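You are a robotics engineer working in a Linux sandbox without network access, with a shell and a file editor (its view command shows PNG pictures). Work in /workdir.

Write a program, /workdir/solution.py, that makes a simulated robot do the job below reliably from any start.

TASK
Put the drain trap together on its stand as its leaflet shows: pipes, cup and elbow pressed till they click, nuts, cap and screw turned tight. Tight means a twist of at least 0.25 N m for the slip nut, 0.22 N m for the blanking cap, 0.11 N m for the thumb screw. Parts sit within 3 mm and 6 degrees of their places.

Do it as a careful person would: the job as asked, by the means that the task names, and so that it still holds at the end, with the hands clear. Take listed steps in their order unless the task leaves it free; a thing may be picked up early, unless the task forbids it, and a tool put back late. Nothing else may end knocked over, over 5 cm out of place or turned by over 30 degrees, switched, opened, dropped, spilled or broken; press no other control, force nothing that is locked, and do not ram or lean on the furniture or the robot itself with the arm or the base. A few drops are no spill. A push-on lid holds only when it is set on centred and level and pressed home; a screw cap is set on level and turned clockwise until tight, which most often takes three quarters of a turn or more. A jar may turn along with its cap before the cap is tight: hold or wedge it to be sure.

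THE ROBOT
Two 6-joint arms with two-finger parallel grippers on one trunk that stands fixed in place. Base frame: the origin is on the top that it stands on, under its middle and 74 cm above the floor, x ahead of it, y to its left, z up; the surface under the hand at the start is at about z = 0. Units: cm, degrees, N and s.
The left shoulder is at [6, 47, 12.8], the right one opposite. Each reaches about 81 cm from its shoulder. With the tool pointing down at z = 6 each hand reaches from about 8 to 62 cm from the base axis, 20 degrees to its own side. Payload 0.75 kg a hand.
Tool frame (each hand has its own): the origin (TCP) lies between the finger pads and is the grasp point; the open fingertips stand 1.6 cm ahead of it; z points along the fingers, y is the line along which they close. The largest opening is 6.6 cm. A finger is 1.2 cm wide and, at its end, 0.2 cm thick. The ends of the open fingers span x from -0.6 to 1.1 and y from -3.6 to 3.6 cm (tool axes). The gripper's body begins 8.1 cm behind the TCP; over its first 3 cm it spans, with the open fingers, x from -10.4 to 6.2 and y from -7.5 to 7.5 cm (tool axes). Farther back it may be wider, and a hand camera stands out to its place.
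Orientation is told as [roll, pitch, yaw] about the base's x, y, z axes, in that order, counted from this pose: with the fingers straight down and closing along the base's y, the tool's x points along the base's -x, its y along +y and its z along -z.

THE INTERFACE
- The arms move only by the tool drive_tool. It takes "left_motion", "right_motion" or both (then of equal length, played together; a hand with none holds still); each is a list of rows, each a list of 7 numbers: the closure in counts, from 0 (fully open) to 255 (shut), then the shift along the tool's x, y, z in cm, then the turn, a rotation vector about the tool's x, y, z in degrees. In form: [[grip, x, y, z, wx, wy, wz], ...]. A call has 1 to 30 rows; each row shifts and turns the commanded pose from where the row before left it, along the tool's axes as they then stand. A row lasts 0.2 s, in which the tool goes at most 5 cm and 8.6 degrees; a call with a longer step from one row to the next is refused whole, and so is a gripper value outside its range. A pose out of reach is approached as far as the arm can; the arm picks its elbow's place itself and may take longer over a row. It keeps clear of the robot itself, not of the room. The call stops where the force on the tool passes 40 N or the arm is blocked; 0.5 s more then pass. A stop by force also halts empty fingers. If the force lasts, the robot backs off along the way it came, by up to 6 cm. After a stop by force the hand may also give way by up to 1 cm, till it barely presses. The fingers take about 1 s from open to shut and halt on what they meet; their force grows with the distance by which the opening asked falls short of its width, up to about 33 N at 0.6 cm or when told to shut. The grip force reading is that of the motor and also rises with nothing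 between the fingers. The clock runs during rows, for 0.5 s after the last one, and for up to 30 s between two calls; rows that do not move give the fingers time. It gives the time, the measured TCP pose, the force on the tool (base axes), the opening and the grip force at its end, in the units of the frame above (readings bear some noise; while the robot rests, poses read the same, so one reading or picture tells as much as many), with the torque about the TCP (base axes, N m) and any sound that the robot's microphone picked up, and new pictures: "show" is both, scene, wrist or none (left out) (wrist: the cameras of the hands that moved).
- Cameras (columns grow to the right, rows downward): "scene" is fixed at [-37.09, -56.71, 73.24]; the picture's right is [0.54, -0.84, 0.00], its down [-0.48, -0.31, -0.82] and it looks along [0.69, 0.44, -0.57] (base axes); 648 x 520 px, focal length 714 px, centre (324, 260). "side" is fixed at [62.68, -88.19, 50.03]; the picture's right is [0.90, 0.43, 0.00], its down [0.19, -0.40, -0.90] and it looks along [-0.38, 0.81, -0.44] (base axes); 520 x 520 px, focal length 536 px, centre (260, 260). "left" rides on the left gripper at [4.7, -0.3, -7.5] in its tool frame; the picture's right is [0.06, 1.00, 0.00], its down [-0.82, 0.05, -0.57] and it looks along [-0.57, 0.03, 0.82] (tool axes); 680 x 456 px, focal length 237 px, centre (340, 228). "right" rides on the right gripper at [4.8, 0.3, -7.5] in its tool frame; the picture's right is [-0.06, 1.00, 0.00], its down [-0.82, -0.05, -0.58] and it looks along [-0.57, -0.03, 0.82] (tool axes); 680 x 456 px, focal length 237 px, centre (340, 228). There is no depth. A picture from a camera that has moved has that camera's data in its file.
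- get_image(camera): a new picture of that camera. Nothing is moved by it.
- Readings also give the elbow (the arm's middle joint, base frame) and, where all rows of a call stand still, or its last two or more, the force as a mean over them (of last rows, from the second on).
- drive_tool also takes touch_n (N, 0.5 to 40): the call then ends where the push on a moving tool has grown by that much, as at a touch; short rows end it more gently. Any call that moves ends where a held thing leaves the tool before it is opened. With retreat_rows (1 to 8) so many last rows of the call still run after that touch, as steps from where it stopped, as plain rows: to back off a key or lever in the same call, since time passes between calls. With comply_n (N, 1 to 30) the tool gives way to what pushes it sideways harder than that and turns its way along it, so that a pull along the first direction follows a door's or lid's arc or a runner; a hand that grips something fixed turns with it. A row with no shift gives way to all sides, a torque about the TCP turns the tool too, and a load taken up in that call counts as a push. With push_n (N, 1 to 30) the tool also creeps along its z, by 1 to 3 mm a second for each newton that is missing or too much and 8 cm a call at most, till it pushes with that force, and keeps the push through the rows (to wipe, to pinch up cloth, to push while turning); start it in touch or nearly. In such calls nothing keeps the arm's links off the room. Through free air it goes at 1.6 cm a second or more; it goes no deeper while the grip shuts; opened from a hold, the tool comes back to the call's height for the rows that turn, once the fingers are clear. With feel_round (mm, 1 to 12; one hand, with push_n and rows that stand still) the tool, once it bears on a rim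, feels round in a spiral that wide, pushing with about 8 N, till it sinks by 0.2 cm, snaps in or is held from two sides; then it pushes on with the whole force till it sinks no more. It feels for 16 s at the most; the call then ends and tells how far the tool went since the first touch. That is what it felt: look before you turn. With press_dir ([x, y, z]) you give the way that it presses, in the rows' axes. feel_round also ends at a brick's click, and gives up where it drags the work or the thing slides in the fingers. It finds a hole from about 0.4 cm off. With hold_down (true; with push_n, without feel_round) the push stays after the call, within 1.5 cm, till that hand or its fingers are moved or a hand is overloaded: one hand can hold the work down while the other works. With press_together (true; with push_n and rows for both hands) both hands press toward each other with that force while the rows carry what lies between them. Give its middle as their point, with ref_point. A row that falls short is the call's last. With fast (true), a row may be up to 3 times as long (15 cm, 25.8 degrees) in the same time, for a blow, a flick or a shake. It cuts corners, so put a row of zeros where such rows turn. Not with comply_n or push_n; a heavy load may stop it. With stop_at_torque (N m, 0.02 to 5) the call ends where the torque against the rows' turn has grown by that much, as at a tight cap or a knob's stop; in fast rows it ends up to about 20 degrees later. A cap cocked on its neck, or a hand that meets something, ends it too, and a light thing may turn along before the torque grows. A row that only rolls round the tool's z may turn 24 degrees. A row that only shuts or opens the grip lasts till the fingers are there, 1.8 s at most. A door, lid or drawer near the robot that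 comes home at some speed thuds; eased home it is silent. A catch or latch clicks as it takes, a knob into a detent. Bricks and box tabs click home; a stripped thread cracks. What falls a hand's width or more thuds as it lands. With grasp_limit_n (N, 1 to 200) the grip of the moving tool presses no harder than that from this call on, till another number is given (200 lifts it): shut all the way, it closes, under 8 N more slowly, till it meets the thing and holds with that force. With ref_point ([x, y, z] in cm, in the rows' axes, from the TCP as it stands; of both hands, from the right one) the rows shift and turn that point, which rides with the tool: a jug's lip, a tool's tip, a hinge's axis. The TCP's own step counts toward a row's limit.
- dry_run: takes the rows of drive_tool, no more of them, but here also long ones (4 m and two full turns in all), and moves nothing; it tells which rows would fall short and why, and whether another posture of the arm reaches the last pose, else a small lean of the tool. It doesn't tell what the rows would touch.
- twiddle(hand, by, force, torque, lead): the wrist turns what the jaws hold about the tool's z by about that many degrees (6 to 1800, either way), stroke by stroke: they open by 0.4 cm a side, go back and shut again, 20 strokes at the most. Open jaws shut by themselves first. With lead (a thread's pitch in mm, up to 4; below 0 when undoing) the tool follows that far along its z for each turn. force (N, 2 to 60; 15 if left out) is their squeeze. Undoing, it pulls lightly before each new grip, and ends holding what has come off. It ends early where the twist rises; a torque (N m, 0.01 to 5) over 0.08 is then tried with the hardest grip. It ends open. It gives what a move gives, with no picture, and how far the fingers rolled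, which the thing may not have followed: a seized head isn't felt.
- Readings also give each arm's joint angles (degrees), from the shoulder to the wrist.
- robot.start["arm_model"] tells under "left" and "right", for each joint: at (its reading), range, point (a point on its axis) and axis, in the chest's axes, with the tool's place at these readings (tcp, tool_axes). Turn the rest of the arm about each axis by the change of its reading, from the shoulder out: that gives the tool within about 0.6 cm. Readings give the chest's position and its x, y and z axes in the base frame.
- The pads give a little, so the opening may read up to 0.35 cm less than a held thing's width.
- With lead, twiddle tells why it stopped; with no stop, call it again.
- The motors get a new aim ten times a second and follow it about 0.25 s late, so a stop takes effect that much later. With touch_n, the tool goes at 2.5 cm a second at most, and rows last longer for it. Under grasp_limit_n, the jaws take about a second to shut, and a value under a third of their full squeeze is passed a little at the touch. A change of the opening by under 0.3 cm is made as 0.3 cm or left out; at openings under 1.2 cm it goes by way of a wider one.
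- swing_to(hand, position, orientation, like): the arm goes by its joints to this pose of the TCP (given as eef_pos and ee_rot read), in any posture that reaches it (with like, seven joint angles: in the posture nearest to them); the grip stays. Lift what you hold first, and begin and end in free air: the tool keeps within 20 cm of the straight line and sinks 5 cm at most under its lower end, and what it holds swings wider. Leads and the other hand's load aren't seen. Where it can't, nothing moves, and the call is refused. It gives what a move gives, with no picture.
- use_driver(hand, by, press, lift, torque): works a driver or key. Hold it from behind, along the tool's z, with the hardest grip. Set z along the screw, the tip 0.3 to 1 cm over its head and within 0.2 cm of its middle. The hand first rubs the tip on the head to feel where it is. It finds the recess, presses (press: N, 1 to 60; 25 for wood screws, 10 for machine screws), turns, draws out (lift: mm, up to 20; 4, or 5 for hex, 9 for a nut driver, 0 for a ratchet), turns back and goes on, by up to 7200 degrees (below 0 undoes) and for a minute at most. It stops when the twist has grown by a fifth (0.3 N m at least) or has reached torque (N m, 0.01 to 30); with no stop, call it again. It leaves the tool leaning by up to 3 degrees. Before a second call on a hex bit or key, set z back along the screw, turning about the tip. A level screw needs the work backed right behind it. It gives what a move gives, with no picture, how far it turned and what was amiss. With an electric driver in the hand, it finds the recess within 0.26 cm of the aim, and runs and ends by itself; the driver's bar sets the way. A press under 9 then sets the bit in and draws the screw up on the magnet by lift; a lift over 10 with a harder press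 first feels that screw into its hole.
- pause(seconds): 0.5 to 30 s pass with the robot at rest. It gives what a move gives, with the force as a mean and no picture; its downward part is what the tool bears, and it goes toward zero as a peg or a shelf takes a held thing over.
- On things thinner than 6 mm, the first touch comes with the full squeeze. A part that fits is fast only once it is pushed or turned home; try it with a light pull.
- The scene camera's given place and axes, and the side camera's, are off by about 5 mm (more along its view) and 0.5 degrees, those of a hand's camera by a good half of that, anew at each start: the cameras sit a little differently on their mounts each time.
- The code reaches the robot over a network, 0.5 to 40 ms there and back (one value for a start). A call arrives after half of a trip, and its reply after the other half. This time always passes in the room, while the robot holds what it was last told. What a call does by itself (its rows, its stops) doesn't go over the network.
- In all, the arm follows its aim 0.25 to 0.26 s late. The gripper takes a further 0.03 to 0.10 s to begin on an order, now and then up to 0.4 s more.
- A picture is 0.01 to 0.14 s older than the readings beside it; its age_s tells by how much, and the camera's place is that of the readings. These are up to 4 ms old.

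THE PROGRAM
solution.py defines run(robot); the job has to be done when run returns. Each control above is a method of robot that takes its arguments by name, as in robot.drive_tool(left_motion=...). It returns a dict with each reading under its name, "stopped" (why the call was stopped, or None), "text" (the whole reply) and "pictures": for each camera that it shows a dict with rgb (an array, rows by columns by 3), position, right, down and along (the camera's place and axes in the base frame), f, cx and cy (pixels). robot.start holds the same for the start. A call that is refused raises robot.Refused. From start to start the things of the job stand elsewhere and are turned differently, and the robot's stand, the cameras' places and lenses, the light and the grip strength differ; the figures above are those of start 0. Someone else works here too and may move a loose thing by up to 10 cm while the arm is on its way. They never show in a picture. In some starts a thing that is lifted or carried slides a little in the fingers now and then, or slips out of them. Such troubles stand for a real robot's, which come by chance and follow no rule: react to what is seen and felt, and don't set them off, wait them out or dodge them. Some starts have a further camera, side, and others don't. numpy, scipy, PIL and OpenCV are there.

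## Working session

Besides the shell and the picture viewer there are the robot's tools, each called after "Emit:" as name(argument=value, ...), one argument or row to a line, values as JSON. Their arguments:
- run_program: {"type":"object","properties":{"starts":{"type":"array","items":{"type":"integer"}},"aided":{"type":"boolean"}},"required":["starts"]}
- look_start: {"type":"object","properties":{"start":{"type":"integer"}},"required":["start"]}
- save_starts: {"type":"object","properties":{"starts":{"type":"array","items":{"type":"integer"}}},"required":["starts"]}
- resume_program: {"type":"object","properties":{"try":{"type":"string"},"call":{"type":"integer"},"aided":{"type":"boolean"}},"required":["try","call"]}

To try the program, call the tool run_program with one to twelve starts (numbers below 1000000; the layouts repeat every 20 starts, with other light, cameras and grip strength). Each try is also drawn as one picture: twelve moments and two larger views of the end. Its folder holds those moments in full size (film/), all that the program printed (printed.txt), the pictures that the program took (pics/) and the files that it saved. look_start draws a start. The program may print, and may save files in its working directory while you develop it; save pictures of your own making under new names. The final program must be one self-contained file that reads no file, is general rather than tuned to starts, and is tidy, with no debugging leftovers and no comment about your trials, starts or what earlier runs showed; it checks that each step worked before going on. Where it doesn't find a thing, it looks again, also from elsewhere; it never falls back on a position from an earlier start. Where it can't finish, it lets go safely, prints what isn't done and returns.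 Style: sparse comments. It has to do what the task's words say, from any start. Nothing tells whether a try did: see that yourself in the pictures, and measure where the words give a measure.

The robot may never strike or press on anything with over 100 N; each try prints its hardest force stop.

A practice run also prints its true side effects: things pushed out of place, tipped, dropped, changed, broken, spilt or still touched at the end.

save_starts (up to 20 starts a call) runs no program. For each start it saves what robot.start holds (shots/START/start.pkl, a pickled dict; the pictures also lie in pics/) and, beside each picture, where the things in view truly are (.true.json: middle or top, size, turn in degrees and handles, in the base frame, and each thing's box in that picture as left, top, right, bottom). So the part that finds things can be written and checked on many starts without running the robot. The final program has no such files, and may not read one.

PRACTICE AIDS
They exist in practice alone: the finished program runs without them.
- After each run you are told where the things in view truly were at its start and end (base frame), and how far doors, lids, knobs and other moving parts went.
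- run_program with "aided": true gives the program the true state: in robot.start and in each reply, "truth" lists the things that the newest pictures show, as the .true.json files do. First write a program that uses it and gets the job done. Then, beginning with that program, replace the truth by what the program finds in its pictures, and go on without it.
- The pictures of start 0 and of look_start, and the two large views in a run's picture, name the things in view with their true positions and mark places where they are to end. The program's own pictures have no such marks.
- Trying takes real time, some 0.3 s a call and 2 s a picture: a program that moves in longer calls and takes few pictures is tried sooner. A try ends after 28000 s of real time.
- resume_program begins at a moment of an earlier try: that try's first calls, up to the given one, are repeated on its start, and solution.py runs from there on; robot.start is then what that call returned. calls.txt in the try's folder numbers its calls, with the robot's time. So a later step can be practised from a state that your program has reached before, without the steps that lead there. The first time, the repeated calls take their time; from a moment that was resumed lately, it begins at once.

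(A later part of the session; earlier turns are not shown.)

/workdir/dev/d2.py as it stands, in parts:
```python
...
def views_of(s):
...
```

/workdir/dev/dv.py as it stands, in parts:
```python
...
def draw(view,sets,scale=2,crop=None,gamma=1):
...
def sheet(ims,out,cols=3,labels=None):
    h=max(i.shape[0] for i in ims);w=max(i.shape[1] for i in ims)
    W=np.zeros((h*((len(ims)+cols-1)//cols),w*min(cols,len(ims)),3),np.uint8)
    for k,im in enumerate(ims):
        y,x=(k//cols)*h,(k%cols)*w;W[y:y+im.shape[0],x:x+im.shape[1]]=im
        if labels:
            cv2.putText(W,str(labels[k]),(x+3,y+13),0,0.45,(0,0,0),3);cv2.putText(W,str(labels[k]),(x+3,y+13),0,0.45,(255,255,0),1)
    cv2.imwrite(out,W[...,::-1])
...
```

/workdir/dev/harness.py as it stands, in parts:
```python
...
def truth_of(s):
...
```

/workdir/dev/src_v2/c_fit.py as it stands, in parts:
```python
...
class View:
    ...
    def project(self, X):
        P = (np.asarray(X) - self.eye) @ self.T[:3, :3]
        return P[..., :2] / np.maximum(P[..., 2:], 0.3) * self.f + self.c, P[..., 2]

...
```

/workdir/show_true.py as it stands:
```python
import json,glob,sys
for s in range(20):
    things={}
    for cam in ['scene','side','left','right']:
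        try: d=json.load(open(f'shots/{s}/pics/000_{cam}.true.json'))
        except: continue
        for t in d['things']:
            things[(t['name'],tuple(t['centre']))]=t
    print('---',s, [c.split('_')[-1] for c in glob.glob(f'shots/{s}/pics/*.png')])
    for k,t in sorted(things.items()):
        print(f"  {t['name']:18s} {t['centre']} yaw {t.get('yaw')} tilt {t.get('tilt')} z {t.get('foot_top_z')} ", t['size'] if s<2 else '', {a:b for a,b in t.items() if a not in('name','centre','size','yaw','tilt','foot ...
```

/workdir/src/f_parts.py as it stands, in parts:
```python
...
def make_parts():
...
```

```bash
cd /workdir; cat src/j_plan.py src/k_handle.py src/l_fit.py
```

```text
# ---------------------------------------------------------------- choosing grips

HAND_OVER = 2.0
SPREAD_OPEN = 1.5


class Grips:
    """The ways to hold one part: tool poses in its frame, and what each costs from there to its seat."""

    def __init__(self, cell, part):
        self.cell, self.part = cell, part
        G = np.array([F @ pose((0, 0, 0.5 * abs(math.sin(tilt)) * bool(part.sink)), DOWN @ turns(1, tilt)) @ pose((0.11 * (0.1 - depth) - 0.12, 0, -depth))
                      for F, _, depth in part.holds for tilt in part.tilts])
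        width = np.repeat([w for _, w, _ in part.holds], len(part.tilts))
        balls = np.array([[apply(T @ pose((0, 0, -back)), hand_balls(w + 0.5)[0]) for back in np.arange(6) * 0.6] for T, w in zip(G, width)])
        fits = clearance(part.solids(np.eye(4)), balls, hand_balls(0)[1]).min(1) > -0.02
        self.G, self.width = G[fits], width[fits]
        self.spun = np.array([pose(R=turns(2, a)) for a in part.spins])
        self.meetings = {}
        self.outlook = self.seating = {arm: self.seat_costs(arm, self.G, self.width).min(1) for arm in cell.arms}
        for _ in range(2):
            self.outlook = {arm: np.minimum(self.outlook[arm], self.via(self.outlook[cell.other(arm)])) for arm in cell.arms}

    def rate(self, arm, tools, width, solids, worth=None):
        """What tool poses cost for nearness to the joints' limits and to obstacles."""
        joints = arm.inverse(tools)
        room = np.minimum(arm.room(joints), joints[:, 4] - 0.25)
        cost = np.full(len(tools), np.inf)
        use = (room > 0) & (True if worth is None else worth)
        for w in np.unique(width[use]):
            k = np.flatnonzero(use & (width == w))
            free = self.cell.free(arm, joints[k], solids, min(w, OPEN), False)
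            cost[k] = np.where(free > 0, 0.6 * np.exp(-free / 0.25) + 0.8 * np.exp(-room[k] / (8 * DEG)), np.inf)
        return cost

    def seat_costs(self, arm, G, width):
        """For each grip and spin, the cost of taking the part down onto its seat."""
        tools = (shifted(self.part.seat, (self.part.start + 0.25) * EZ) @ self.spun @ G[:, None]).reshape(-1, 4, 4)
        width, tilt = np.repeat(width, len(self.spun)), np.arccos(np.clip(-tools[:, 2, 2], -1, 1))
        solids = self.cell.obstacles(but=[self.part])
        cost = self.rate(arm, tools, width + 0.8, solids, tilt < self.part.lean)
        tools[:, 2, 3] += self.part.lift - self.part.start
        cost += 0.5 * self.rate(arm, tools, width + 0.8, solids, np.isfinite(cost))
        return (cost + 3 * tilt / self.part.lean).reshape(len(G), -1)

    def meeting(self, G, width):
        """For a hand that holds the part by G, the cost of the other hand's coming to each grip and spin."""
        solids = hand_solids(G, width) + hand_solids(G, min(width + 1, OPEN))[-2:]
        cost = np.empty((len(self.G), len(self.spun)))
        for w in np.unique(self.width):
            centres, radii = hand_balls(min(w + SPREAD_OPEN, OPEN))
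            tools = (self.spun @ self.G[self.width == w][:, None]).reshape(-1, 4, 4)
            free = clearance(solids, spread_over(tools, centres), radii, 1.5).reshape(-1, len(self.spun))
            cost[self.width == w] = np.where(free > 0.25, HAND_OVER + 1.5 * np.exp(-free / 0.5), np.inf)
        return cost

    def via(self, onward):
        cost = np.full(len(self.G), np.inf)
        for k in np.argsort(onward)[:5]:
            if k not in self.meetings:
                self.meetings[k] = self.meeting(self.G[k], self.width[k]).min(1)
            cost = np.minimum(cost, onward[k] + self.meetings[k])
        return cost

    def pick(self, arms, shun=()):
        """The best arm, grip and opening for taking the part from where it lies."""
        part, best = self.part, (np.inf,)
        grips = (self.spun @ self.G[:, None]).reshape(-1, 4, 4)
        tools, width = part.T @ grips, np.repeat(self.width, len(self.spun))
        lean, slant = np.arccos(np.clip(-tools[:, 2, 2], -1, 1)), np.abs(tools[:, 2, 1])
        solids = self.cell.obstacles(but=[part])
        for arm in arms:
            onward = np.minimum(np.repeat(self.outlook[arm], len(self.spun)), 20)
            for spare, penalty in ((SPREAD_OPEN, 0), (0.8, 0.8)):
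                cost = self.rate(arm, tools, width + spare, solids, (lean < 62 * DEG) & (slant < 0.62))
                cost += 0.5 * self.rate(arm, tools @ pose((0, 0, -5)), width + spare, solids, np.isfinite(cost))
                cost += 0.5 * self.rate(arm, tools, width - 0.3, solids, np.isfinite(cost))
                cost += onward + penalty + 0.7 * lean ** 2 + 1.5 * slant
                for hand, T in shun:
                    cost += 2.0 * (hand is arm) * np.exp(-np.linalg.norm(tools[:, :3, :3] - T[:3, :3], axis=(1, 2)) ** 2 / 0.3)
                k = int(np.argmin(cost))
                if cost[k] < best[0]:
                    best = cost[k], arm, grips[k], width[k], min(width[k] + spare, OPEN)
        if not np.isfinite(best[0]):
            raise Trouble("no grip reaches the " + part.name)
        return best[1:]

    def exchange(self, giver):
        """Where the giver is to hold the part, and the grip by which the other hand takes it."""
        cell, taker, held = self.cell, self.cell.other(giver), inv(self.part.in_hand)
        cost = self.meeting(held, giver.gap + 0.15) + np.minimum(self.outlook[taker], 20)[:, None]
        count = 1500
        places = np.tile(np.eye(4), (count, 1, 1))
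        places[:, :3, :3] = turns(2, cell.rng.uniform(-4, 4, count)) @ turns(1, np.arccos(cell.rng.uniform(0, 1, count))) @ turns(2, cell.rng.uniform(-4, 4, count)) @ DOWN
        middle = (giver.state[7] + taker.state[7]) / 2
        places[:, :3, 3] = cell.rng.uniform((-15, middle - 12, 7), (12, middle + 12, 18), (count, 3))
        solids, best = cell.obstacles(but=[self.part]), (np.inf,)
        giving = self.rate(giver, places, np.full(count, giver.gap), solids) + 0.12 * places[:, 2, 3]
        giving += 0.5 * self.rate(giver, places @ pose((0, 0, -6)), np.full(count, giver.gap + 1), solids, np.isfinite(giving))
        giving[clearance(solids, spread_over(places @ self.part.in_hand, self.part.skin[::3]), far=3.0) < 2.5] = np.inf
        for k in np.argsort(cost, axis=None)[:16]:
            i, j = np.unravel_index(k, cost.shape)
            if cost[i, j] + giving.min() >= best[0]:
                break
            G, width = self.spun[j] @ self.G[i], np.full(count, self.width[i] + SPREAD_OPEN)
            tools = places @ self.part.in_hand @ G
            total = cost[i, j] + giving + self.rate(taker, tools, width, solids, np.isfinite(giving))
            total += 0.5 * self.rate(taker, tools @ pose((0, 0, -6)), width, solids, np.isfinite(total))
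            for n in np.argsort(total)[:4]:
                if total[n] < best[0] and cell.free(taker, taker.inverse(tools[n][None] @ pose((0, 0, -6))), cell.arm_solids(giver, giver.inverse(places[n])))[0] > 1:
                    best = total[n], places[n], G, self.width[i]
        if not np.isfinite(best[0]):
            raise Trouble("the %s cannot be passed to the other hand" % self.part.name)
        return best[1:]


# ---------------------------------------------------------------- taking, passing and carrying parts

def note(*words):
    pass


class Handler(Cell):
    def watch(self, arm, part, doubt):
        """Looks at a part that is not in this hand, and corrects its pose."""
        view, giver = self.look(arm), self.other(arm)
        blockers = SCREENS + LANDMARKS + self.part_solids([part]) + hand_solids(giver.tool, giver.gap)
        fit = search([view], edges_for(part.shapes, blockers), part.T, doubt, 1200, 3)
        note("watch", arm.name, part.name, view, fit, untwist(fit.T @ inv(part.T), part.T[:3, 3]))
        return fit

    def grab(self, arm, part, G, width, opening):
        """Comes to the part along the fingers, watching it, and closes on it."""
        passed = self.other(arm).held is part
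        arm.grip = counts(opening)
        self.travel(arm, arm.leaned(part.T @ G @ pose((0, 0, -5.5))))
        for back, doubt in ((2.4, spread(0.4, 5) if passed else spread((0.5, 0.5, 0.12), 5)), (0, spread(0.15, 2))):
            fit = self.watch(arm, part, doubt)
            if fit.score < 0.2:
                raise Trouble("the %s is not where it was" % part.name)
            part.T = fit.T
            arm.glide(arm.leaned(part.T @ G @ pose((0, 0, -back))), 1.0, rest=1)
        off = apart(arm.tool, part.T @ G)[0]
        if off < 0.8:
            off = arm.settle(arm.leaned(part.T @ G), 0.13, tries=3)
        if off > 0.5:
            raise Trouble("the hand is held off the " + part.name)
        if part.sink:
            arm.glide(shifted(part.T @ G, -part.sink * EZ), 0.3, rest=2, touching=True)
            arm.relax()
        T = inv(arm.tool) @ part.T
        reply = arm.fingers(0, part.squeeze)
        note("grab", off, arm.gap, width, reply)
        if abs(arm.gap - width + 0.1) > min(0.6, 0.5 * width):
            raise Trouble("the fingers missed the " + part.name)
        T[:3, :3] = align(T[:3, 2], T[:3, 2] * [1, 0, 1]) @ T[:3, :3] if abs(G[2, 1]) < 0.01 else T[:3, :3]
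        T[1, 3] = inv(G)[1, 3]
        arm.held, part.in_hand = part, T

    def check_hold(self, arm, doubt=1.0):
        """Looks at how the part lies in the fingers."""
        part, view = arm.held, self.look(arm)
        tool = arm.tool
        C = spread(np.array([0.2, 0.06, 0.2]) * doubt, np.array([1.5, 4, 1.5]) * doubt * (0.25 if part.kind == "ring" else 1), tool[:3, :3])
        fit = search([view], edges_for(part.shapes), tool @ part.in_hand, C, 800, 3)
        note("hold", arm.name, part.name, view, fit, untwist(inv(tool) @ fit.T @ inv(part.in_hand), part.in_hand[:3, 3]))
        if fit.score > 0.25:
            part.in_hand = inv(tool) @ fit.T
        return fit

    def pick(self, grips):
        part = grips.part
        part.T = upright_spin(part, part.T)
        arm, G, width, opening = grips.pick(self.arms)
        self.park(self.other(arm))
        self.grab(arm, part, G, width, opening)
        arm.glide(arm.within_reach(shifted(arm.tool, 4.5 * EZ)), 1.0, rest=1)
        self.check_hold(arm)
        return arm

    def hand_over(self, grips, giver):
        part, taker = grips.part, self.other(giver)
        T, G, width = grips.exchange(giver)
        self.travel(giver, T)
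        self.check_hold(giver)
        part.T = giver.tool @ part.in_hand
        self.grab(taker, part, G, width, min(width + SPREAD_OPEN, OPEN))
        giver.held = None
        self.let_go(giver, 1.2, 7)
        self.check_hold(taker)
        self.park(giver)
        return taker

    def let_go(self, arm, wider, back):
        if arm.held:
            arm.held.T, arm.held = arm.tool @ arm.held.in_hand, None
        arm.fingers(min(arm.gap + wider, OPEN))
        arm.glide(arm.leaned(arm.tool @ pose((0, 0, -back))), 1.0, rest=1)

    def fetch(self, part):
        """Takes the part up, into a hand that can bring it to its seat. Gives that arm and the part's pose there."""
        grips = Grips(self, part)
        arm = next((arm for arm in self.arms if arm.held is part), None) or self.pick(grips)
        for _ in range(4):
            held = inv(part.in_hand)
            cost = grips.seat_costs(arm, held[None], np.array([arm.gap + 0.1]))[0]
            if cost.min() < (grips.meeting(held, arm.gap + 0.15).min(1) + grips.outlook[self.other(arm)]).min() + 0.3:
                return arm, part.seat @ grips.spun[np.argmin(cost)]
            arm = self.hand_over(grips, arm)
        raise Trouble("no grip brings the %s to its place" % part.name)

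    def aim_over(self, arm, seat):
        """Brings the held part just over its seat."""
        part = arm.held
        self.park(self.other(arm))
        self.travel(arm, arm.within_reach(shifted(seat, (part.lift + 0.8) * EZ) @ inv(part.in_hand)))
        for height in (part.lift - 0.2, part.lift - 0.5):
            self.check_hold(arm, 0.6)
            arm.settle(shifted(seat, height * EZ) @ inv(part.in_hand), 0.07, apply(part.in_hand, (0, 0, -part.half)), (1, 1, 0.3))


# ---------------------------------------------------------------- fitting parts

class Fitter(Handler):
    def height(self, arm):
        part = arm.held
        return (arm.tool @ part.in_hand)[2, 3] - part.seat[2, 3]

    def lower(self, arm, seat, goal):
        """Takes the held part straight down to a height over its seat; gives how far it stays short."""
        part = arm.held
        for height in np.linspace(self.height(arm), goal, int(abs(self.height(arm) - goal) / 0.7) + 2)[1:]:
            arm.glide(shifted(seat, height * EZ) @ inv(part.in_hand), 0.5, rest=2, touching=height < part.lift - 0.9)
            note("down", height, (arm.tool @ part.in_hand)[:3, 3] - seat[:3, 3], arm.force)
            if self.height(arm) > height + 0.55:
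                break
        return self.height(arm) - goal

    def feel(self, arm, force):
        reply = arm.send([[arm.grip] + [0] * 6] * 10, push_n=force, feel_round=3, press_dir=(-arm.tool[2, :3]).tolist())
        note("felt", self.height(arm), arm.force)
        return reply

    def put(self, part):
        arm, seat = self.fetch(part)
        note("held", part)
        self.aim_over(arm, seat)
        note("over", part)
        goal = part.start - 0.1
        if part.sink:
            goal = part.start + 0.05 - part.half - apply(inv(part.in_hand), hand_balls(0)[0])[:, 2].min()
        short = self.lower(arm, seat, goal)
        if part.kind == "push":
            for force in (20, 30, 30):
                if 'snap' in self.feel(arm, force)['text']:
                    break
        elif short > 0.5 and part.kind != "ring":
            self.feel(arm, 8)
        self.check_hold(arm)
        note("down", part)
        arm.relax()
        self.let_go(arm, 0.95 if part.sink else 1.2, part.lift - part.start + 2)
        guess = part.T
        part.T = shifted(part.seat, max(min(part.start, 1), 0) * EZ)
        fit = self.watch(arm, part, spread((0.15, 0.15, 0.8), 3))
        part.T = fit.T
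        note("put", part)

    def turning_grip(self, part):
        """The arm, the grip along the part's axis, and how far that grip can turn on from there."""
        F, width, depth = part.holds[0]
        grips, best = Grips(self, part), (np.inf,)
        G = grips.spun[::-1] @ F @ pose((0, 0, depth), DOWN)
        solids = self.obstacles(but=[part])
        for arm in self.arms:
            tools = [np.array([arm.leaned(T @ g) for g in G]) for T in (part.T, part.seat)]
            cost = np.maximum(*[grips.rate(arm, T, np.full(len(G), width + 1.3), solids) for T in tools]) + 20 * angle(tools[0][0, :3, 2], -EZ)
            roll = arm.inverse(tools[0])[:, 5]
            for first in range(len(G)):
                for n in range(4, 18):
                    span = (first + np.arange(n + 1)) % len(G)
                    value = cost[span].max() + 2.0 / n
                    if roll[span[-1]] > roll[first] and value < best[0]:
                        best = value, arm, G[first], n * 15
        note("turner", best[0], best[-1])
        if not np.isfinite(best[0]):
            raise Trouble("no hand reaches the %s to turn it" % part.name)
        return best[1:]

    def twist_felt(self, arm, reply):
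        return float(-arm.tool[:3, 2] @ reply[arm.name + "_torque"])

    def tighten(self, part):
        width = part.holds[0][1]
        part.T = pose(part.T[:3, 3])
        arm, G, sweep = self.turning_grip(part)
        self.park(self.other(arm))
        self.grab(arm, part, G, width, min(width + 1.3, OPEN))
        turned = 0
        for _ in range(30):
            start, below = arm.q[5], self.height(arm)
            arm.glide(shifted(arm.tool, -0.15 * EZ), touching=True)
            reply = arm.roll(sweep, 12 if below > 0.45 else 6, stop_at_torque=0.07 + 0.3 * part.torque)
            turned += (arm.q[5] - start) / DEG
            note("stroke", turned, arm.tool[:3, 3], arm.force, self.twist_felt(arm, reply))
            tight = False
            if reply["stopped"]:
                for _ in range(12):
                    reply = arm.roll(1.5, 1.5)
                    note("snug", self.twist_felt(arm, reply), (arm.aim - arm.q)[5] / DEG)
                    if self.twist_felt(arm, reply) > 1.3 * part.torque + 0.07:
                        tight = True
                        break
            arm.relax()
            part.T, arm.held = pose((arm.tool @ part.in_hand)[:3, 3]), None
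            arm.fingers(min(arm.gap + 1.1, OPEN))
            if tight:
                break
            arm.roll((start - arm.aim[5]) / DEG, 20)
            part.T = pose(self.watch(arm, part, spread(0.15, 1.5)).T[:3, 3])
            note("turning", part)
            arm.settle(arm.leaned(part.T @ G), 0.15, tries=3)
            arm.relax()
            arm.fingers(0)
            arm.held, part.in_hand = part, inv(arm.tool) @ part.T
        self.let_go(arm, 0, part.lift + 1)
        part.T = self.watch(arm, part, spread(0.2, 2)).T
        note("tight", part)
```

```bash
cd /workdir; cat dev/mk.sh dev/harness.py dev/x3.py dev/x9.py dev/d2.py dev/d3.py dev/dv.py dev/ed.py dev/lg.sh
```

```text
#!/bin/bash
# mk.sh NAME [run tag]
cd /workdir; { cat src/[a-y]_*.py dev/harness.py; if [ -n "$2" ]; then echo "RESUME=('$2','$3')"; else echo "RESUME=None"; fi; cat dev/$1.py; } > solution.py; python3 -c "compile(open('solution.py').read(),'s','exec')"
if [ -n "$2" ]; then grep "checkpoint $3 " runs/$2/log.txt; fi


# ================= development harness
import pickle,json,glob,time,traceback
np.set_printoptions(precision=2,suppress=True,linewidth=200)
class Spy:
    def __init__(s,robot,n=0):
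        s.r,s.n,s.start,s.Refused,s.t,s.truth=robot,n,robot.start,robot.Refused,0,None
    def __getattr__(s,name):
        def call(**k):
            s.n+=1
            try: r=getattr(s.r,name)(**k)
            except s.Refused as e: LOG.write('   #%d %s REFUSED %s\n'%(s.n,name,str(e)[:300]));raise
            s.t=r.get('t',s.t)
            if r.get('truth'): s.truth=r['truth']
            o={a:b for a,b in k.items() if 'motion' not in a and a not in('hand','seconds','stop_at_torque','press_dir','show','grasp_limit_n','position','orientation','like')}
            extra=[l for l in r.get('text','').split('\n') if not l.startswith(('left_','right_','t:','chest')) and 'joints allow a turn' not in l and not l.startswith('stops so far')]
            if name!='get_image' and (extra or o): LOG.write('   #%d t%.0f %s %s: %s\n'%(s.n,s.t,name,o or '',' | '.join(extra).replace('; the commanded pose is now the measured one','')[:500]));LOG.flush()
            return r
        return call
LOG=open('log.txt','w');VIEWS=open('views.pkl','wb');JOB=[None]
def note(*words):
    out=[];rec={}
    if isinstance(words[-1],Part):
        tell(JOB[0],words[-1],words[0])
        if words[0] in('held','over','put'): checkpoint(JOB[0],'%s%d'%(words[0],JOB[0].parts.index(words[-1])))
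        return
    for w in words:
        if isinstance(w,View): rec['view']=w;out.append('sure %.2f'%getattr(w,'sure',0))
        elif isinstance(w,Fit): rec['fit']=w;out.append('score %.2f n%d'%(w.score,w.count))
        elif isinstance(w,dict): out.append('F %s %s'%(w['left_finger_force'],w['right_finger_force']))
        elif isinstance(w,np.ndarray) and w.shape==(6,): out.append('%s %s'%(w[:3].round(2),(w[3:]/DEG).round(1)))
        elif isinstance(w,(float,np.floating)): out.append('%.2f'%w)
        else: out.append(str(w))
    job=JOB[0];LOG.write('#%d '%job.robot.n+' '.join(out)+'\n');LOG.flush()
    if 'view' in rec:
        v=rec['view'];pickle.dump(dict(n=job.robot.n,words=[w for w in words if isinstance(w,str)],png=cv2.imencode('.png',v.rgb)[1],T=v.T,free=np.packbits(v.free),f=v.f,c=v.c,sure=getattr(v,'sure',0),
            fit=rec['fit'].T if 'fit' in rec else None,score=rec['fit'].score if 'fit' in rec else 0,tools={a.name:(a.tool,a.gap) for a in job.arms},parts=[(p.T,p.done) for p in job.parts]),VIEWS);VIEWS.flush()
def checkpoint(job,tag):
    keep=lambda d:{k:v for k,v in d.items() if k not in('robot','held','sounds')}
    st={k:v for k,v in job.robot.start.items() if k!='truth'}
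    if not os.path.exists('start.pkl'): pickle.dump(st,open('start.pkl','wb'))
    pickle.dump(dict(n=job.robot.n,arms=[keep(a.__dict__) for a in job.arms],held=[job.parts.index(a.held) if a.held else None for a in job.arms],
        parts=[{k:v for k,v in p.__dict__.items() if k in STATE} for p in job.parts],base=job.fixed[-1][1]@inv(job.fixed[-1][0].at)),open('ck_%s.pkl'%tag,'wb'))
    LOG.write('== checkpoint %s at call %d, t %.0f, cpu %.0f\n'%(tag,job.robot.n,job.robot.t,time.process_time()));LOG.flush()
STATE=('T','in_hand','done','placed','seat')
def begin(robot,make,resume=None):
    spy=Spy(robot)
    if resume:
        run_,tag=resume;ck=pickle.load(open('/workdir/runs/%s/ck_%s.pkl'%(run_,tag),'rb'));spy.start=pickle.load(open('/workdir/runs/%s/start.pkl'%run_,'rb'))
    job=JOB[0]=make(spy)
    if resume:
        spy.n=ck['n']
        for a,d,h in zip(job.arms,ck['arms'],ck['held']): a.__dict__.update({'adrift':True,**d});a.held=None if h is None else job.parts[h]
        for p,d in zip(job.parts,ck['parts']): p.__dict__.update({k:v for k,v in d.items() if k!='seat' or d['done']})
        feet=[rod(a.shoulder*[1,1,0],a.shoulder*[1,1,.2],11) for a in job.arms]
        job.fixed=job.fixed+place([rod((0,0,0),(0,0,12),7),rod((0,0,6),(-22,0,60),4)]+feet,ck['base'])
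    return job
def truth_of(s):
    out=[]
    for f in glob.glob(f'/workdir/shots/{s%20}/pics/*.true.json'):
        j=json.load(open(f))
        for t in (j if isinstance(j,list) else j['things']):
            if not any(o['name']==t['name'] and o['centre']==t['centre'] for o in out): out.append(t)
    by={t['name']:np.array(t['centre']) for t in out}
    c=(by['waste gasket']-[-3.5,20,0] if 'waste gasket' in by else by['trap stand'])*[1,1,0]
    return [dict(t,centre=np.array(t['centre'])-c) for t in out],c
START=int(os.getcwd().split('start')[-1].split('_')[0]) if 'start' in os.getcwd() else int(os.environ.get('START',7))
def tell(job,part,tag=''):
    c=truth_of(START)[1]
    ts=[t for t in job.robot.truth or [] if t['name']==part.name]
    if ts:
        ref=next((a.tool@part.in_hand for a in job.arms if a.held is part),part.T)[:3,3];t=min(ts,key=lambda t:norm(t['centre']-c-ref))
        note('TRUE',tag,part.name,t['centre']-c,'tilt',t['tilt'],'yaw',t['yaw'],'believed',ref,'seat',part.seat[:3,3])
def survey(job):
    views=[]
    for arm in job.arms:
        job.park(job.other(arm));arm.grip=0
        for x,y,pitch in((0,18,2),(0,33,2),(13,33,12),(13,20,12),(12,7,14)):
            T=arm.within_reach(pose((x,arm.side*y,21),DOWN@turns(1,-pitch*DEG)))
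            job.travel(arm,T);v=job.look(arm);note('survey',arm.name,v);views.append(v)
    return views
def aided_find(job,views):
    tr=[dict(t) for t in truth_of(START)[0]];c=truth_of(START)[1]
    for t in tr:
        new=[np.array(u['centre'])-c for u in job.robot.truth or [] if u['name']==t['name'] and norm(np.array(u['centre'])-c-t['centre'])<4]
        if new: t['centre']=new[0]
    for p in job.parts:
        if p.T is None:
            t=max((t for t in tr if t['name']==p.name),key=lambda t:t['centre'][1]);tr=[x for x in tr if x is not t]
            vs=sorted([v for v in views if v.look_up(v.free,v.project(t['centre'])[0]+np.array([[0,0],[20,0],[-20,0],[0,20],[0,-20]])).all()],key=lambda v:norm(v.eye-t['centre']))[:3]
            f=locate(p,vs,t['centre'][:2],SCREENS+LANDMARKS);p.T=f.T
            note('found',p.name,f,len(vs),f.T[:3,3]-t['centre'],'tilt',angle(f.T[:3,2],EZ)/DEG,t['tilt'])

MOVES=open('moves.pkl','wb');_follow=Arm.follow
def _logged(self,path,rest=0,**o):
    e=dict(arm=self.name,n=self.robot.n,q0=self.q.copy(),aim0=self.aim.copy(),slack=self.slack.copy(),path=np.asarray(path)-self.state[:6],rest=rest,o=o,adrift=self.adrift,t0=self.robot.t)
    r=_follow(self,path,rest,**o);e.update(q1=self.q.copy(),aim1=self.aim.copy(),t1=self.robot.t,stopped=r['stopped'],force=self.force,torque=r[self.name+'_torque']);pickle.dump(e,MOVES);MOVES.flush();return r
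Arm.follow=_logged
def guarded(f):
    def run(robot):
        try: f(robot)
        except Exception: t=traceback.format_exc();LOG.write(t[-900:]);LOG.flush();print(t.strip().split('\n')[-1])
    return run

@guarded
def run(robot):
    job=begin(robot,Fitter,RESUME)
    if not RESUME: job.find_stand();aided_find(job,survey(job));checkpoint(job,'found')
    for k,part in enumerate(job.parts):
        if part.done:
            if len(part.spins)>1: part.T=part.seat.copy()
            continue
        if not(RESUME and RESUME[1]=='put%d'%k): job.put(part)
        if part.kind=='thread': job.tighten(part)
        part.done=True;part.T=part.seat.copy() if k<11 and k!=9 else part.T;checkpoint(job,'done%d'%k)

@guarded
def run(robot):
    job=begin(robot,Fitter)
    job.find_stand()
    for arm in job.arms: job.park(arm,UNSEEN)
    for arm in job.arms:
        for y in (8,22,36):
            for x in ((4,17) if y!=22 else (17,4)):
                v=job.sight(np.array([x,y*arm.side,1.5]),22,(36,48),more=UNSEEN,arms=[arm]);note('survey',arm.name,v,v.eye)
    checkpoint(job,'surveyed')
    tr=sorted([t for t in truth_of(START)[0] if t['name'] in [p.name for p in job.parts if p.T is None]],key=lambda t:t['centre'][1])
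    for t in tr:
        v=job.sight(t['centre'],14,more=UNSEEN);note('close',t['name'],v,v.eye)
    for arm in job.arms: job.park(arm,UNSEEN)
    p=job.robot.get_image(camera='scene')['pictures']['scene'];pickle.dump((p,job.robot.truth),open('scene.pkl','wb'))
    checkpoint(job,'end')
import sys;sys.path.insert(0,'/workdir/dev')
from sv import *
G=load(*'abcdefghi');globals().update(G)
def views_of(s):
    R=recs(f'032_start{s}');V=[vw(e) for e in R]
    P=np.stack(np.meshgrid(np.arange(6,17),np.arange(-32,33),[.95]),-1).reshape(-1,3)
    for v in V: v.hidden_by=[];v.wood=(1,0,0);v.arm='left' if v.e['tools']['left'][0][:3,3].round(2).tolist() and norm(v.eye-v.e['tools']['left'][0][:3,3])<10 else 'right'
    for a in HANDS:
        c=np.concatenate([np.array(tints(v,v.project(P[shows(v,P,LANDMARKS+SCREENS)])[0])).T for v in V[:12] if v.arm==a]);w=np.median(c,0)
        for v in V:
            if v.arm==a: v.wood=w
    return V
if __name__=='__main__':
  parts=make_parts();types={p.name:p for p in parts if p.T is None}
  for s in map(int,sys.argv[1:]):
    V=views_of(s);tr=[t for t in truth_of(s)[0] if t['name'] in types];t0=time.time()
    solids=[x for x in LANDMARKS+SCREENS+ROOM if x[0] not in(BOARD,TABLE)]+[x for p in parts if p.T is not None for x in p.solids()]
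    S={c:spots(V[:12],c,solids) for c in('white','brass')}
    out=[];used=set()
    for t in tr:
        L=S['brass' if t['name']=='thumb screw' else 'white'];d=[norm((P-t['centre'])[:2]) for _,P in L];k=int(np.argmin(d)) if d else None
        out.append('%s %.1f/%.2f'%(t['name'].split()[1 if t['name'][-4:]!='pipe' else 0][:4],d[k],L[k][0]) if d else 'none')
    extra=['(%.0f %.0f %.1f %.2f)'%(*P,a) for c in S for a,P in S[c] if min(norm((P-t['centre'])[:2]) for t in tr)>3]
    print(s,'%.1fs'%(time.time()-t0),len(S['white']),len(S['brass']),' '.join(out),'\n    ',' '.join(extra))
from d2 import *
from multiprocessing import Pool
parts=make_parts();types={p.name:p for p in parts if p.T is None}
short=lambda n:n.split()[1 if n[-4:]!='pipe' else 0][:4]
def one(s):
    V=views_of(s);tr=[t for t in truth_of(s)[0] if t['name'] in types];t0=time.time();out=''
    solids=LANDMARKS+SCREENS+ROOM+[x for p in parts if p.T is not None for x in p.solids()]
    S=[(c,a,P) for c in('white','brass') for a,P in spots(V[:12],c,solids)];rows=[]
    for c,a,P in S:
        t=min(tr,key=lambda t:norm((P-t['centre'])[:2]));d=norm((P-t['centre'])[:2])
        vs=best_views(V if CLOSE else V[:12],P,solids)
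        if not vs: continue
        F={n:locate(p,vs[0],P[:2],SCREENS+LANDMARKS) for n,p in types.items() if (p.colour=='brass')==(c=='brass')}
        F={n:f for n,f in F.items() if f};o=sorted(F,key=lambda n:-F[n].merit)
        rows.append((s,t['name'] if d<2.5 else None,t['tilt'],d,{n:(f.merit,f.score,f.count,*f.info,angle(f.T[:3,2],EZ)/DEG,norm(f.T[:3,3]-t['centre'])) for n,f in F.items()},P))
    return rows,time.time()-t0
CLOSE=sys.argv[1]=='c'
if __name__=='__main__':
    res=Pool(2).map(one,list(map(int,sys.argv[2:])));rows=sum((r for r,_ in res),[]);pickle.dump(rows,open('/tmp/rows%s.pkl'%sys.argv[1],'wb'))
    print('secs',[round(t) for _,t in res])
    for s,name,tilt,d,F,P in rows:
        o=sorted(F,key=lambda n:-F[n][0])
        if name is None:
            if F[o[0]][0]>.15: print(s,'false',P.round(0),short(o[0]),np.round(F[o[0]][:2],2))
        elif name not in F or o[0]!=name or abs(F[name][7]-tilt)>14 or (len(o)>1 and F[name][0]-F[o[1]][0]<.06):
            print(s,short(name),'tilt',tilt,'d%.1f'%d,np.round(F.get(name,0),2),'|',[(short(n),round(F[n][0],2)) for n in o[:3] if n!=name])
    for n in types:
        A=np.array([F[n] for s,name,tilt,d,F,P in rows if name==n and n in F]);print(short(n),len(A),'min',A.min(0)[[0,1,3,4,5,6]].round(2),'med',np.median(A,0)[[0,1,3,4,5,6]].round(2),'max',A.max(0)[[0,1,3,4,5,6]].round(2))
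import pickle,json,glob,sys,time
import numpy as np,cv2
from scipy.spatial.transform import Rotation as Rot
np.set_printoptions(precision=3,suppress=True,linewidth=170)
def load(*names):
    g={}
    for n in names:
        for f in sorted(glob.glob(f'/workdir/src/{n}*.py')): exec(compile(open(f).read(),f,'exec'),g)
    return g
def tool_read(r,h):
    T=np.eye(4);T[:3,:3]=Rot.from_euler('xyz',r[h+'_ee_rot'],degrees=True).as_matrix()@np.diag([-1.,1,-1]);T[:3,3]=r[h+'_eef_pos'];return T
def draw(view,sets,scale=2,crop=None,gamma=1):
    im=view.rgb
    if gamma!=1: im=(255*(im/255.)**gamma).astype(np.uint8)
    x0,y0,x1,y1=crop or (0,0,im.shape[1],im.shape[0])
    x0,y0,x1,y1=map(int,(x0,y0,x1,y1))
    im=cv2.copyMakeBorder(im,400,400,400,400,cv2.BORDER_CONSTANT)[y0+400:y1+400,x0+400:x1+400]
    im=cv2.resize(im,None,fx=scale,fy=scale,interpolation=cv2.INTER_CUBIC)
    cols=[(0,255,0),(255,0,255),(255,0,0),(0,255,255),(255,255,0)]
    for i,X in enumerate(sets):
        if len(X)==0: continue
        uv=(view.project(X)[0]+0.5-[x0,y0])*scale-0.5
        for u,v in uv:
            if abs(u)<1e4 and abs(v)<1e4: cv2.circle(im,(int(round(u*8)),int(round(v*8))),7,cols[i%5],-1,cv2.LINE_8,3)
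    return im
def sheet(ims,out,cols=3,labels=None):
    h=max(i.shape[0] for i in ims);w=max(i.shape[1] for i in ims)
    W=np.zeros((h*((len(ims)+cols-1)//cols),w*min(cols,len(ims)),3),np.uint8)
    for k,im in enumerate(ims):
        y,x=(k//cols)*h,(k%cols)*w;W[y:y+im.shape[0],x:x+im.shape[1]]=im
        if labels:
            cv2.putText(W,str(labels[k]),(x+3,y+13),0,0.45,(0,0,0),3);cv2.putText(W,str(labels[k]),(x+3,y+13),0,0.45,(255,255,0),1)
    cv2.imwrite(out,W[...,::-1])
def mount_of(g,r,h):
    M=g['inv'](tool_read(r,h))@g['View'](r['pictures'][h]).T
    v=g['View'](r['pictures'][h],M);v.gap=r[h+'_finger_gap']
    f=g['search']([v],g['finger_edges'],np.eye(4),g['spread'](0.25,0.25))
    return g['inv'](f.T)@M
def hough(views,Ts,rs,zs,n=48):
    """mean edge evidence for circles (r,z) about the z axis of Ts"""
    acc=np.zeros((len(zs),len(rs)));cnt=np.zeros_like(acc)
    th=np.arange(n)*2*np.pi/n
    Z,R,TH=np.meshgrid(zs,rs,th,indexing='ij')
    X=np.stack([R*np.cos(TH),R*np.sin(TH),Z],-1).reshape(-1,3);t=np.stack([-np.sin(TH),np.cos(TH),0*Z],-1).reshape(-1,3)
    for v,T in zip(views,Ts):
        Xw=X@T[:3,:3].T+T[:3,3];uv,dep=v.project(Xw);u2=v.project(Xw+1e-3*t@T[:3,:3].T)[0]-uv
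        nn=np.c_[-u2[:,1],u2[:,0]]/(np.linalg.norm(u2,axis=1)[:,None]+1e-12)
        def g(o):
            at=(uv+o*nn).astype(np.float32).reshape(len(zs),-1,2)
            J=cv2.remap(v.tensor(),at,None,cv2.INTER_LINEAR).reshape(-1,3)
            a=J[:,0]*nn[:,0]**2+2*J[:,1]*nn[:,0]*nn[:,1]+J[:,2]*nn[:,1]**2
            return a,J
        a,J=g(0);s=np.maximum(3*a-2*(J[:,0]+J[:,2]),0);s=s/(s+25)*np.clip(a/(np.maximum(g(-1)[0],g(1)[0])+1e-3),0,1.3)**2
        ok=(v.look_up(v.free,uv)>0)&(dep>2)
        acc+=(s*ok).reshape(len(zs),len(rs),n).mean(2);cnt+=ok.reshape(len(zs),len(rs),n).mean(2)
    return acc/np.maximum(cnt,1e-6)
def show_map(H,rs,zs,px=100,outline=None):
    im=cv2.applyColorMap((255*np.clip((H-np.percentile(H,30))/(H.max()-np.percentile(H,30)),0,1)).astype(np.uint8),cv2.COLORMAP_INFERNO)[::-1,:,::-1]
    k=px*(rs[1]-rs[0]);im=cv2.resize(np.ascontiguousarray(im),None,fx=k,fy=k,interpolation=cv2.INTER_LINEAR)
    to=lambda r,z:(int((r-rs[0])*px+k/2),int((zs[-1]-z)*px+k/2))
    for z in np.arange(np.ceil(zs[0]*2)/2,zs[-1],.5): cv2.putText(im,'%.1f'%z,to(rs[0],z-.04),0,.4,(255,255,255));cv2.line(im,to(rs[0]+.3,z),to(rs[0]+.4,z),(255,255,255))
    for r in np.arange(np.ceil(rs[0]*2)/2,rs[-1],.5): cv2.line(im,to(r,zs[0]),to(r,zs[0]+.1),(255,255,255));cv2.putText(im,'%.1f'%r,to(r-.1,zs[0]+.13),0,.4,(255,255,255))
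    if outline is not None: cv2.polylines(im,[np.array([to(*p[:2]) for p in outline])],True,(0,255,0),1)
    return im
def hpeaks(H,rs,zs,k=8):
    m=(H==cv2.dilate(H,np.ones((7,5))));i,j=np.nonzero(m);o=np.argsort(-H[i,j])[:k]
    return [(round(float(rs[j[a]]),2),round(float(zs[i[a]]),2),round(float(H[i[a],j[a]]),2)) for a in o]
def total_score(make,P,items,sig=.8):
    sh=make(P);a=b=0
    for v,T,blk in items:
        X,t,w=v.edges([(s,T@s.at) for s in sh],blk,4.)
        if not len(X): continue
        uv,n,_=v.lines(X,t,T[:3,3]);o,s=v.peaks(uv,n,3)
        a+=(s*np.exp(-.5*(o/sig)**2)).max(1)@w-.3*w.sum();b+=w.sum()
    return a,b
def tune(make,P,items,keys,steps=(.08,.04,.02)):
    for st in steps:
        for k in keys:
            xs=P[k]+st*np.arange(-2,3);ys=[total_score(make,{**P,k:x},items)[0] for x in xs]
            P[k]=round(float(xs[int(np.argmax(ys))]),3)
    a,b=total_score(make,P,items);return a/b+.3
def view_of(G,e):
    v=G['View'](dict(rgb=e['rgb'],f=e['f'],cx=e['c'][0]+.5,cy=e['c'][1]+.5),e['T']);v.free=e['free'];v.e=e;return v
def truth_of(s):
    """true things of a layout in the stand frame"""
    out=[]
    for f in glob.glob(f'/workdir/shots/{s%20}/pics/*.true.json'):
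        j=json.load(open(f))
        for t in (j if isinstance(j,list) else j['things']):
            if not any(o['name']==t['name'] and o['centre']==t['centre'] for o in out): out.append(t)
    by={t['name']:np.array(t['centre']) for t in out}
    c=(by['waste gasket']-[-3.5,20,0] if 'waste gasket' in by else by['trap stand'])*[1,1,0]
    return [dict(t,centre=np.array(t['centre'])-c) for t in out],c
def true_pose(G,part,t,az=None):
    """a rough pose from a truth entry; the azimuth of a tilt is unknown"""
    import math
    return G['pose'](t['centre'],G['turns'](2,math.radians(t['yaw'] if az is None else az))@G['turns'](1,math.radians(t['tilt']))@G['turns'](2,math.pi/2*(len(part.spins)==1)))
def sub(f,a,b,n=1):
    f='/workdir/'+(f if '/' in f else [p for p in __import__('glob').glob('/workdir/src/'+f+'_*')][0][9:])
    s=open(f).read();assert a in s,(f,a);open(f,'w').write(s.replace(a,b,n))
#!/bin/bash
# lg.sh RUN [pattern]: short log
grep -v '^  File\|^    [ a-z~^]\|Traceback\|checkpoint \(held\|over\|put\)' /workdir/runs/$1*/log.txt | grep "${2:-.}" | sed 's/ seat \[[^]]*\]//; s/  */ /g; s/\[ /[/g; s/drive_tool //; s/(the readings are from after the stop)//' | cut -c1-${3:-190}
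```

```bash
cd /workdir; cat dev/sv.py dev/mock.py dev/ck.py; python3 show_true.py | head -40; ls runs | tail -20
```

```text
"""sv.py RUN sel [scale] [crop]: show logged views. sel = comma list of call numbers or a word"""
import sys;sys.path.insert(0,'/workdir/dev')
from dv import *
G=load('a','b','c','d','e','f')
def recs(run):
    f=open(sorted(glob.glob(f'/workdir/runs/{run}*/views.pkl'),key=len)[0],'rb');out=[]
    while True:
        try: out.append(pickle.load(f))
        except Exception: return out
def vw(e):
    rgb=cv2.imdecode(e['png'],1)
    v=G['View'](dict(rgb=rgb,f=e['f'],cx=e['c'][0]+.5,cy=e['c'][1]+.5),e['T']);v.free=np.unpackbits(e['free'])[:rgb.shape[0]*rgb.shape[1]].reshape(rgb.shape[:2]).copy();v.e=e;v.sure=e['sure'];return v
if __name__=='__main__':
    run,sel=sys.argv[1:3];scale=float(sys.argv[3]) if len(sys.argv)>3 else .7;half=int(sys.argv[4]) if len(sys.argv)>4 else 0
    over=len(sys.argv)<=5
    R=recs(run);R=[e for e in R if (str(e['n']) in sel.split(',') or any(s in ' '.join(e['words']) for s in sel.split(',') if not s.isdigit()))]
    parts=G['make_parts']();ims=[]
    for e in R:
        v=vw(e);sets=[];p=next((p for p in parts if p.name in e['words']),None)
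        blk=G['SCREENS']
        sets=[v.edges(G['LANDMARKS'],blk,9.)[0]] if over else []
        crop=None
        if p is not None and e['fit'] is not None:
            if over: sets.append(v.edges(p.solids(e['fit']),(),6.)[0])
            if half: u=v.project(e['fit'][:3,3])[0];crop=(u[0]-half,u[1]-half,u[0]+half,u[1]+half)
        elif half: u=v.project(G['INLET']+[0,0,3])[0];crop=(u[0]-half,u[1]-half,u[0]+half,u[1]+half)
        ims.append(draw(v,sets,scale,crop))
    cols=max(1,int(1500//ims[0].shape[1]))
    sheet(ims,'/workdir/v/s.png',cols,['%d %s %.2f %.2f'%(e['n'],' '.join(e['words'])[:22],e['sure'],e['score']) for e in R])
"""Kinematic stand-in that only checks that a program does not crash."""
import sys,runpy,pickle,numpy as np,os
from scipy.spatial.transform import Rotation as Rot
D=np.diag([-1.,1,-1])
class Refused(Exception): pass
class Mock:
    Refused=Refused
    def __init__(s,n):
        s.start=pickle.load(open(f'/workdir/shots/{n}/start.pkl','rb'));s.T={};s.M={};s.gap={}
        for h in('left','right'):
            T=np.eye(4);T[:3,:3]=Rot.from_euler('xyz',s.start[h+'_ee_rot'],degrees=True).as_matrix()@D;T[:3,3]=s.start[h+'_eef_pos'];s.T[h]=T
            p=s.start['pictures'][h];C=np.eye(4);C[:3,:3]=np.column_stack([p[k] for k in('right','down','along')]);C[:3,3]=p['position'];s.M[h]=np.linalg.inv(T)@C;s.gap[h]=6.6
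        s.n=0
    def reply(s):
        r=dict(stopped=None,text='',t=0);s.n+=1
        for h,T in s.T.items():
            r.update({h+'_joint angles':[0]*7,h+'_eef_pos':T[:3,3].tolist(),h+'_ee_rot':Rot.from_matrix(T[:3,:3]@D).as_euler('xyz',degrees=True).tolist(),h+'_finger_gap':s.gap[h],h+'_wrist_force':[0,0,0],h+'_torque':[0,0,0],h+'_finger_force':0})
        return r
    def drive_tool(s,**k):
        for h in s.T:
            rows=k.get(h+'_motion')
            if rows is None: continue
            assert 1<=len(rows)<=30
            for r in rows:
                assert len(r)==7 and 0<=r[0]<=255 and np.linalg.norm(r[1:4])<=5 and np.linalg.norm(r[4:])<=(8.6 if any(r[1:6]) else 24),r
                S=np.eye(4);S[:3,3]=r[1:4];S[:3,:3]=Rot.from_rotvec(r[4:],degrees=True).as_matrix();s.T[h]=s.T[h]@S;s.gap[h]=6.6*(1-r[0]/255)
        return s.reply()
    def swing_to(s,hand,position,orientation,like=None):
        s.T[hand]=np.eye(4);s.T[hand][:3,:3]=Rot.from_euler('xyz',orientation,degrees=True).as_matrix()@D;s.T[hand][:3,3]=position;return s.reply()
    def twiddle(s,**k): return s.reply()
    def pause(s,**k): return s.reply()
    def get_image(s,camera):
        p=dict(s.start['pictures'][camera])
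        if camera in s.T:
            C=s.T[camera]@s.M[camera];p.update(position=C[:3,3],right=C[:3,0],down=C[:3,1],along=C[:3,2],rgb=np.zeros_like(p['rgb']))
        return dict(pictures={camera:p})
if __name__=='__main__':
    os.makedirs('/tmp/mock',exist_ok=True);os.chdir('/tmp/mock');m=Mock(int(sys.argv[1]));runpy.run_path('/workdir/solution.py')['run'](m);print('calls',m.n)
"""offline job from a checkpoint"""
import sys,os;sys.path.insert(0,'/workdir/dev')
from dv import *
G=load('a','b','c','d','e','f','g','h','i','j','k','l','m');globals().update(G)
class R0:
    def __init__(s,st): s.start=st
def job_at(run,tag,cls=None):
    run=sorted(glob.glob(f'/workdir/runs/{run}*'),key=len)[0]
    ck=pickle.load(open(f'{run}/ck_{tag}.pkl','rb'));job=(cls or Handler)(R0(pickle.load(open(f'{run}/start.pkl','rb'))))
    for a,d,h in zip(job.arms,ck['arms'],ck['held']): a.__dict__.update(d);a.held=None if h is None else job.parts[h]
    for p,d in zip(job.parts,ck['parts']): p.__dict__.update({k:v for k,v in d.items() if k!='seat' or d['done']})
    feet=[rod(a.shoulder*[1,1,0],a.shoulder*[1,1,.2],11) for a in job.arms]
    job.fixed=job.fixed+place([rod((0,0,0),(0,0,12),7),rod((0,0,6),(-22,0,60),4)]+feet,ck['base'])
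    return job
--- 0 ['scene.png', 'left.png', 'right.png', 'side.png']
  blanking cap       [47.3, 0.3, 1.0] yaw 134.0 tilt 0 z [0.0, 1.9]  [3.6, 3.6, 1.9] 
  branch washer      [23.8, -25.5, 2.0] yaw -90.0 tilt 0 z [1.8, 2.2]  [2.5, 2.5, 0.4] 
  long pipe          [35.7, -2.6, 2.5] yaw -34.0 tilt 90 z [0.9, 4.0]  [3.1, 3.1, 8.2] 
  outlet elbow       [36.3, -31.3, 2.6] yaw 111.0 tilt 90 z [0.5, 4.6]  [5.0, 3.5, 4.6] 
  pipe seal          [23.8, -33.5, 2.1] yaw -90.0 tilt 0 z [1.8, 2.4]  [4.0, 4.0, 0.6] 
  pipe seal          [23.8, 22.5, 2.1] yaw -90.0 tilt 0 z [1.8, 2.4]  [4.0, 4.0, 0.6] 
  short pipe         [41.0, -20.2, 2.4] yaw 111.0 tilt 90 z [0.9, 4.0]  [3.1, 3.1, 6.2] 
  slip nut           [26.9, 29.7, 1.6] yaw -83.0 tilt 15 z [-0.1, 3.3]  [5.0, 5.0, 2.0] 
  slip nut           [37.6, -43.5, 1.0] yaw 170.0 tilt 0 z [0.0, 2.0]  [5.0, 5.0, 2.0] 
  strainer dome      [48.9, -24.4, 1.4] yaw -94.0 tilt 89 z [0.0, 2.9]  [2.9, 2.9, 3.8] 
  thumb screw        [41.5, 5.9, 1.8] yaw 85.0 tilt 90 z [0.9, 2.7]  [1.8, 1.8, 4.1] 
  trap parts board   [32.3, -5.5, 1.1] yaw -90.0 tilt 0 z [0.0, 2.2]  [68.0, 26.0, 2.2] 
  trap stand         [27.3, -5.5, 5.9] yaw -90.0 tilt 0 z [0.9, 10.9]  [24.0, 10.0, 10.0] 
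  waste cup          [51.1, 24.2, 3.2] yaw -47.0 tilt 123 z [-0.9, 7.3]  [5.2, 5.2, 4.2] 
  waste flange       [32.3, 14.5, 1.7] yaw -90.0 tilt 0 z [0.9, 2.5]  [5.6, 5.6, 1.6] 
  waste gasket       [23.8, 14.5, 2.0] yaw -90.0 tilt 0 z [1.8, 2.2]  [5.6, 5.6, 0.4] 
--- 1 ['scene.png', 'left.png', 'right.png', 'side.png']
  blanking cap       [49.6, -21.6, 1.9] yaw 12.0 tilt 0 z [0.9, 2.8]  [3.6, 3.6, 1.9] 
  branch washer      [28.8, -25.5, 2.0] yaw -90.0 tilt 0 z [1.8, 2.2]  [2.5, 2.5, 0.4] 
  long pipe          [53.8, 8.9, 1.5] yaw -93.0 tilt 90 z [0.0, 3.1]  [3.1, 3.1, 8.2] 
  outlet elbow       [44.7, -41.1, 2.1] yaw -172.0 tilt 75 z [-1.0, 5.1]  [5.0, 3.5, 4.6] 
  pipe seal          [28.8, -33.5, 2.1] yaw -90.0 tilt 0 z [1.8, 2.4]  [4.0, 4.0, 0.6] 
  pipe seal          [28.8, 22.5, 2.1] yaw -90.0 tilt 0 z [1.8, 2.4]  [4.0, 4.0, 0.6] 
  short pipe         [52.5, -15.2, 1.9] yaw 0.0 tilt 102 z [-0.4, 4.3]  [3.1, 3.1, 6.2] 
  slip nut           [39.5, 26.4, 1.9] yaw 143.0 tilt 0 z [0.9, 2.9]  [5.0, 5.0, 2.0] 
  slip nut           [49.0, -31.9, 1.9] yaw 40.0 tilt 0 z [0.9, 2.9]  [5.0, 5.0, 2.0] 
  strainer dome      [37.2, -20.4, 2.8] yaw 83.0 tilt 0 z [0.9, 4.7]  [2.9, 2.9, 3.8] 
  thumb screw        [36.2, 9.3, 1.8] yaw 138.0 tilt 90 z [0.7, 2.8]  [1.8, 1.8, 4.1] 
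  trap parts board   [37.3, -5.5, 1.1] yaw -90.0 tilt 0 z [0.0, 2.2]  [68.0, 26.0, 2.2] 
  trap stand         [32.3, -5.5, 5.9] yaw -90.0 tilt 0 z [0.9, 10.9]  [24.0, 10.0, 10.0] 
  waste cup          [53.4, 26.9, 2.4] yaw -110.0 tilt 72 z [-1.8, 6.5]  [5.2, 5.2, 4.2] 
  waste flange       [44.6, 0.2, 1.7] yaw -168.0 tilt 0 z [0.9, 2.5]  [5.6, 5.6, 1.6] 
  waste gasket       [28.8, 14.5, 2.0] yaw -90.0 tilt 0 z [1.8, 2.2]  [5.6, 5.6, 0.4] 
--- 2 ['scene.png', 'left.png', 'right.png', 'side.png']
  blanking cap       [52.0, -3.3, 1.4] yaw -158.0 tilt 16 z [-0.2, 3.0]   
  branch washer      [28.8, -25.5, 2.0] yaw -90.0 tilt 0 z [1.8, 2.2]   
  long pipe          [51.9, 9.9, 2.1] yaw 0.0 tilt 102 z [-0.3, 4.6]   
  outlet elbow       [44.4, -34.1, 2.6] yaw 21.0 tilt 90 z [0.5, 4.6]   
  pipe seal          [28.8, -33.5, 2.1] yaw -90.0 tilt 0 z [1.8, 2.4]   
024_start7
025_start7
026_start7
027_start7
028_start7
029_start7
030_start7
031_start7
032_start0
032_start1
032_start10
032_start11
032_start2
032_start3
032_start4
032_start5
032_start6
032_start7
032_start8
032_start9Traceback (most recent call last):
  File "/workdir/show_true.py", line 11, in <module>
    print(f"  {t['name']:18s} {t['centre']} yaw {t.get('yaw')} tilt {t.get('tilt')} z {t.get('foot_top_z')} ", t['size'] if s<2 else '', {a:b for a,b in t.items() if a not in('name','centre','size','yaw','tilt','foot_top_z','box')} or '')
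    ~~~~~^^^^^^^^^^^^^^^^^^^^^^^^^^^^^^^^^^^^^^^^^^^^^^^^^^^^^^^^^^^^^^^^^^^^^^^^^^^^^^^^^^^^^^^^^^^^^^^^^^^^^^^^^^^^^^^^^^^^^^^^^^^^^^^^^^^^^^^^^^^^^^^^^^^^^^^^^^^^^^^^^^^^^^^^^^^^^^^^^^^^^^^^^^^^^^^^^^^^^^^^^^^^^^^^^^^^^^^^^^^^^^^^^^^^^
BrokenPipeError: [Errno 32] Broken pipe
```

View /workdir/start0/pics/000_scene.png

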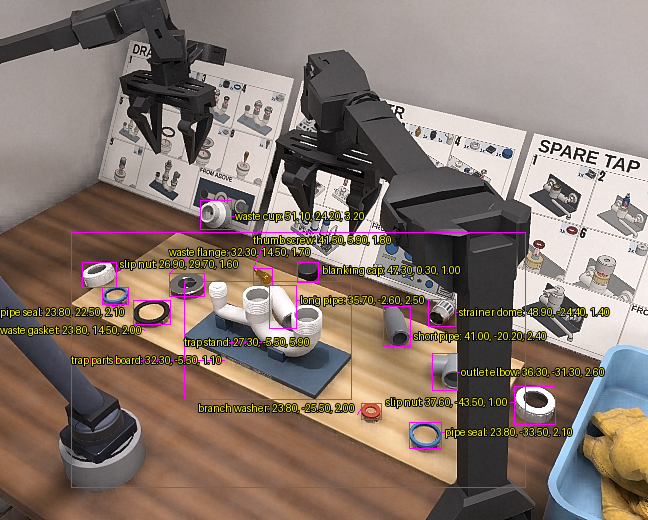

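```bash
cd /workdir; cat > dev/d4.py <<'E'
from d2 import *
ims=[];lab=[]
for s in map(int,sys.argv[1:]):
    V=views_of(s);parts=make_parts();types={p.name:p for p in parts if p.T is None}
    tr=sorted([t for t in truth_of(s)[0] if t['name'] in types],key=lambda t:t['centre'][1])
    for t,v in zip(tr,V[12:]):
        u=v.project(t['centre'])[0];ims.append(draw(v,[],.75,(u[0]-100,u[1]-100,u[0]+100,u[1]+100)));lab.append('%d %s %.1f'%(s,t['name'].split()[-1][:4],v.sure))
sheet(ims,'/workdir/v/s.png',10,lab)
E
cd dev; python3 d4.py 0 1 2 3 4 5
```

```text
(no output)
```

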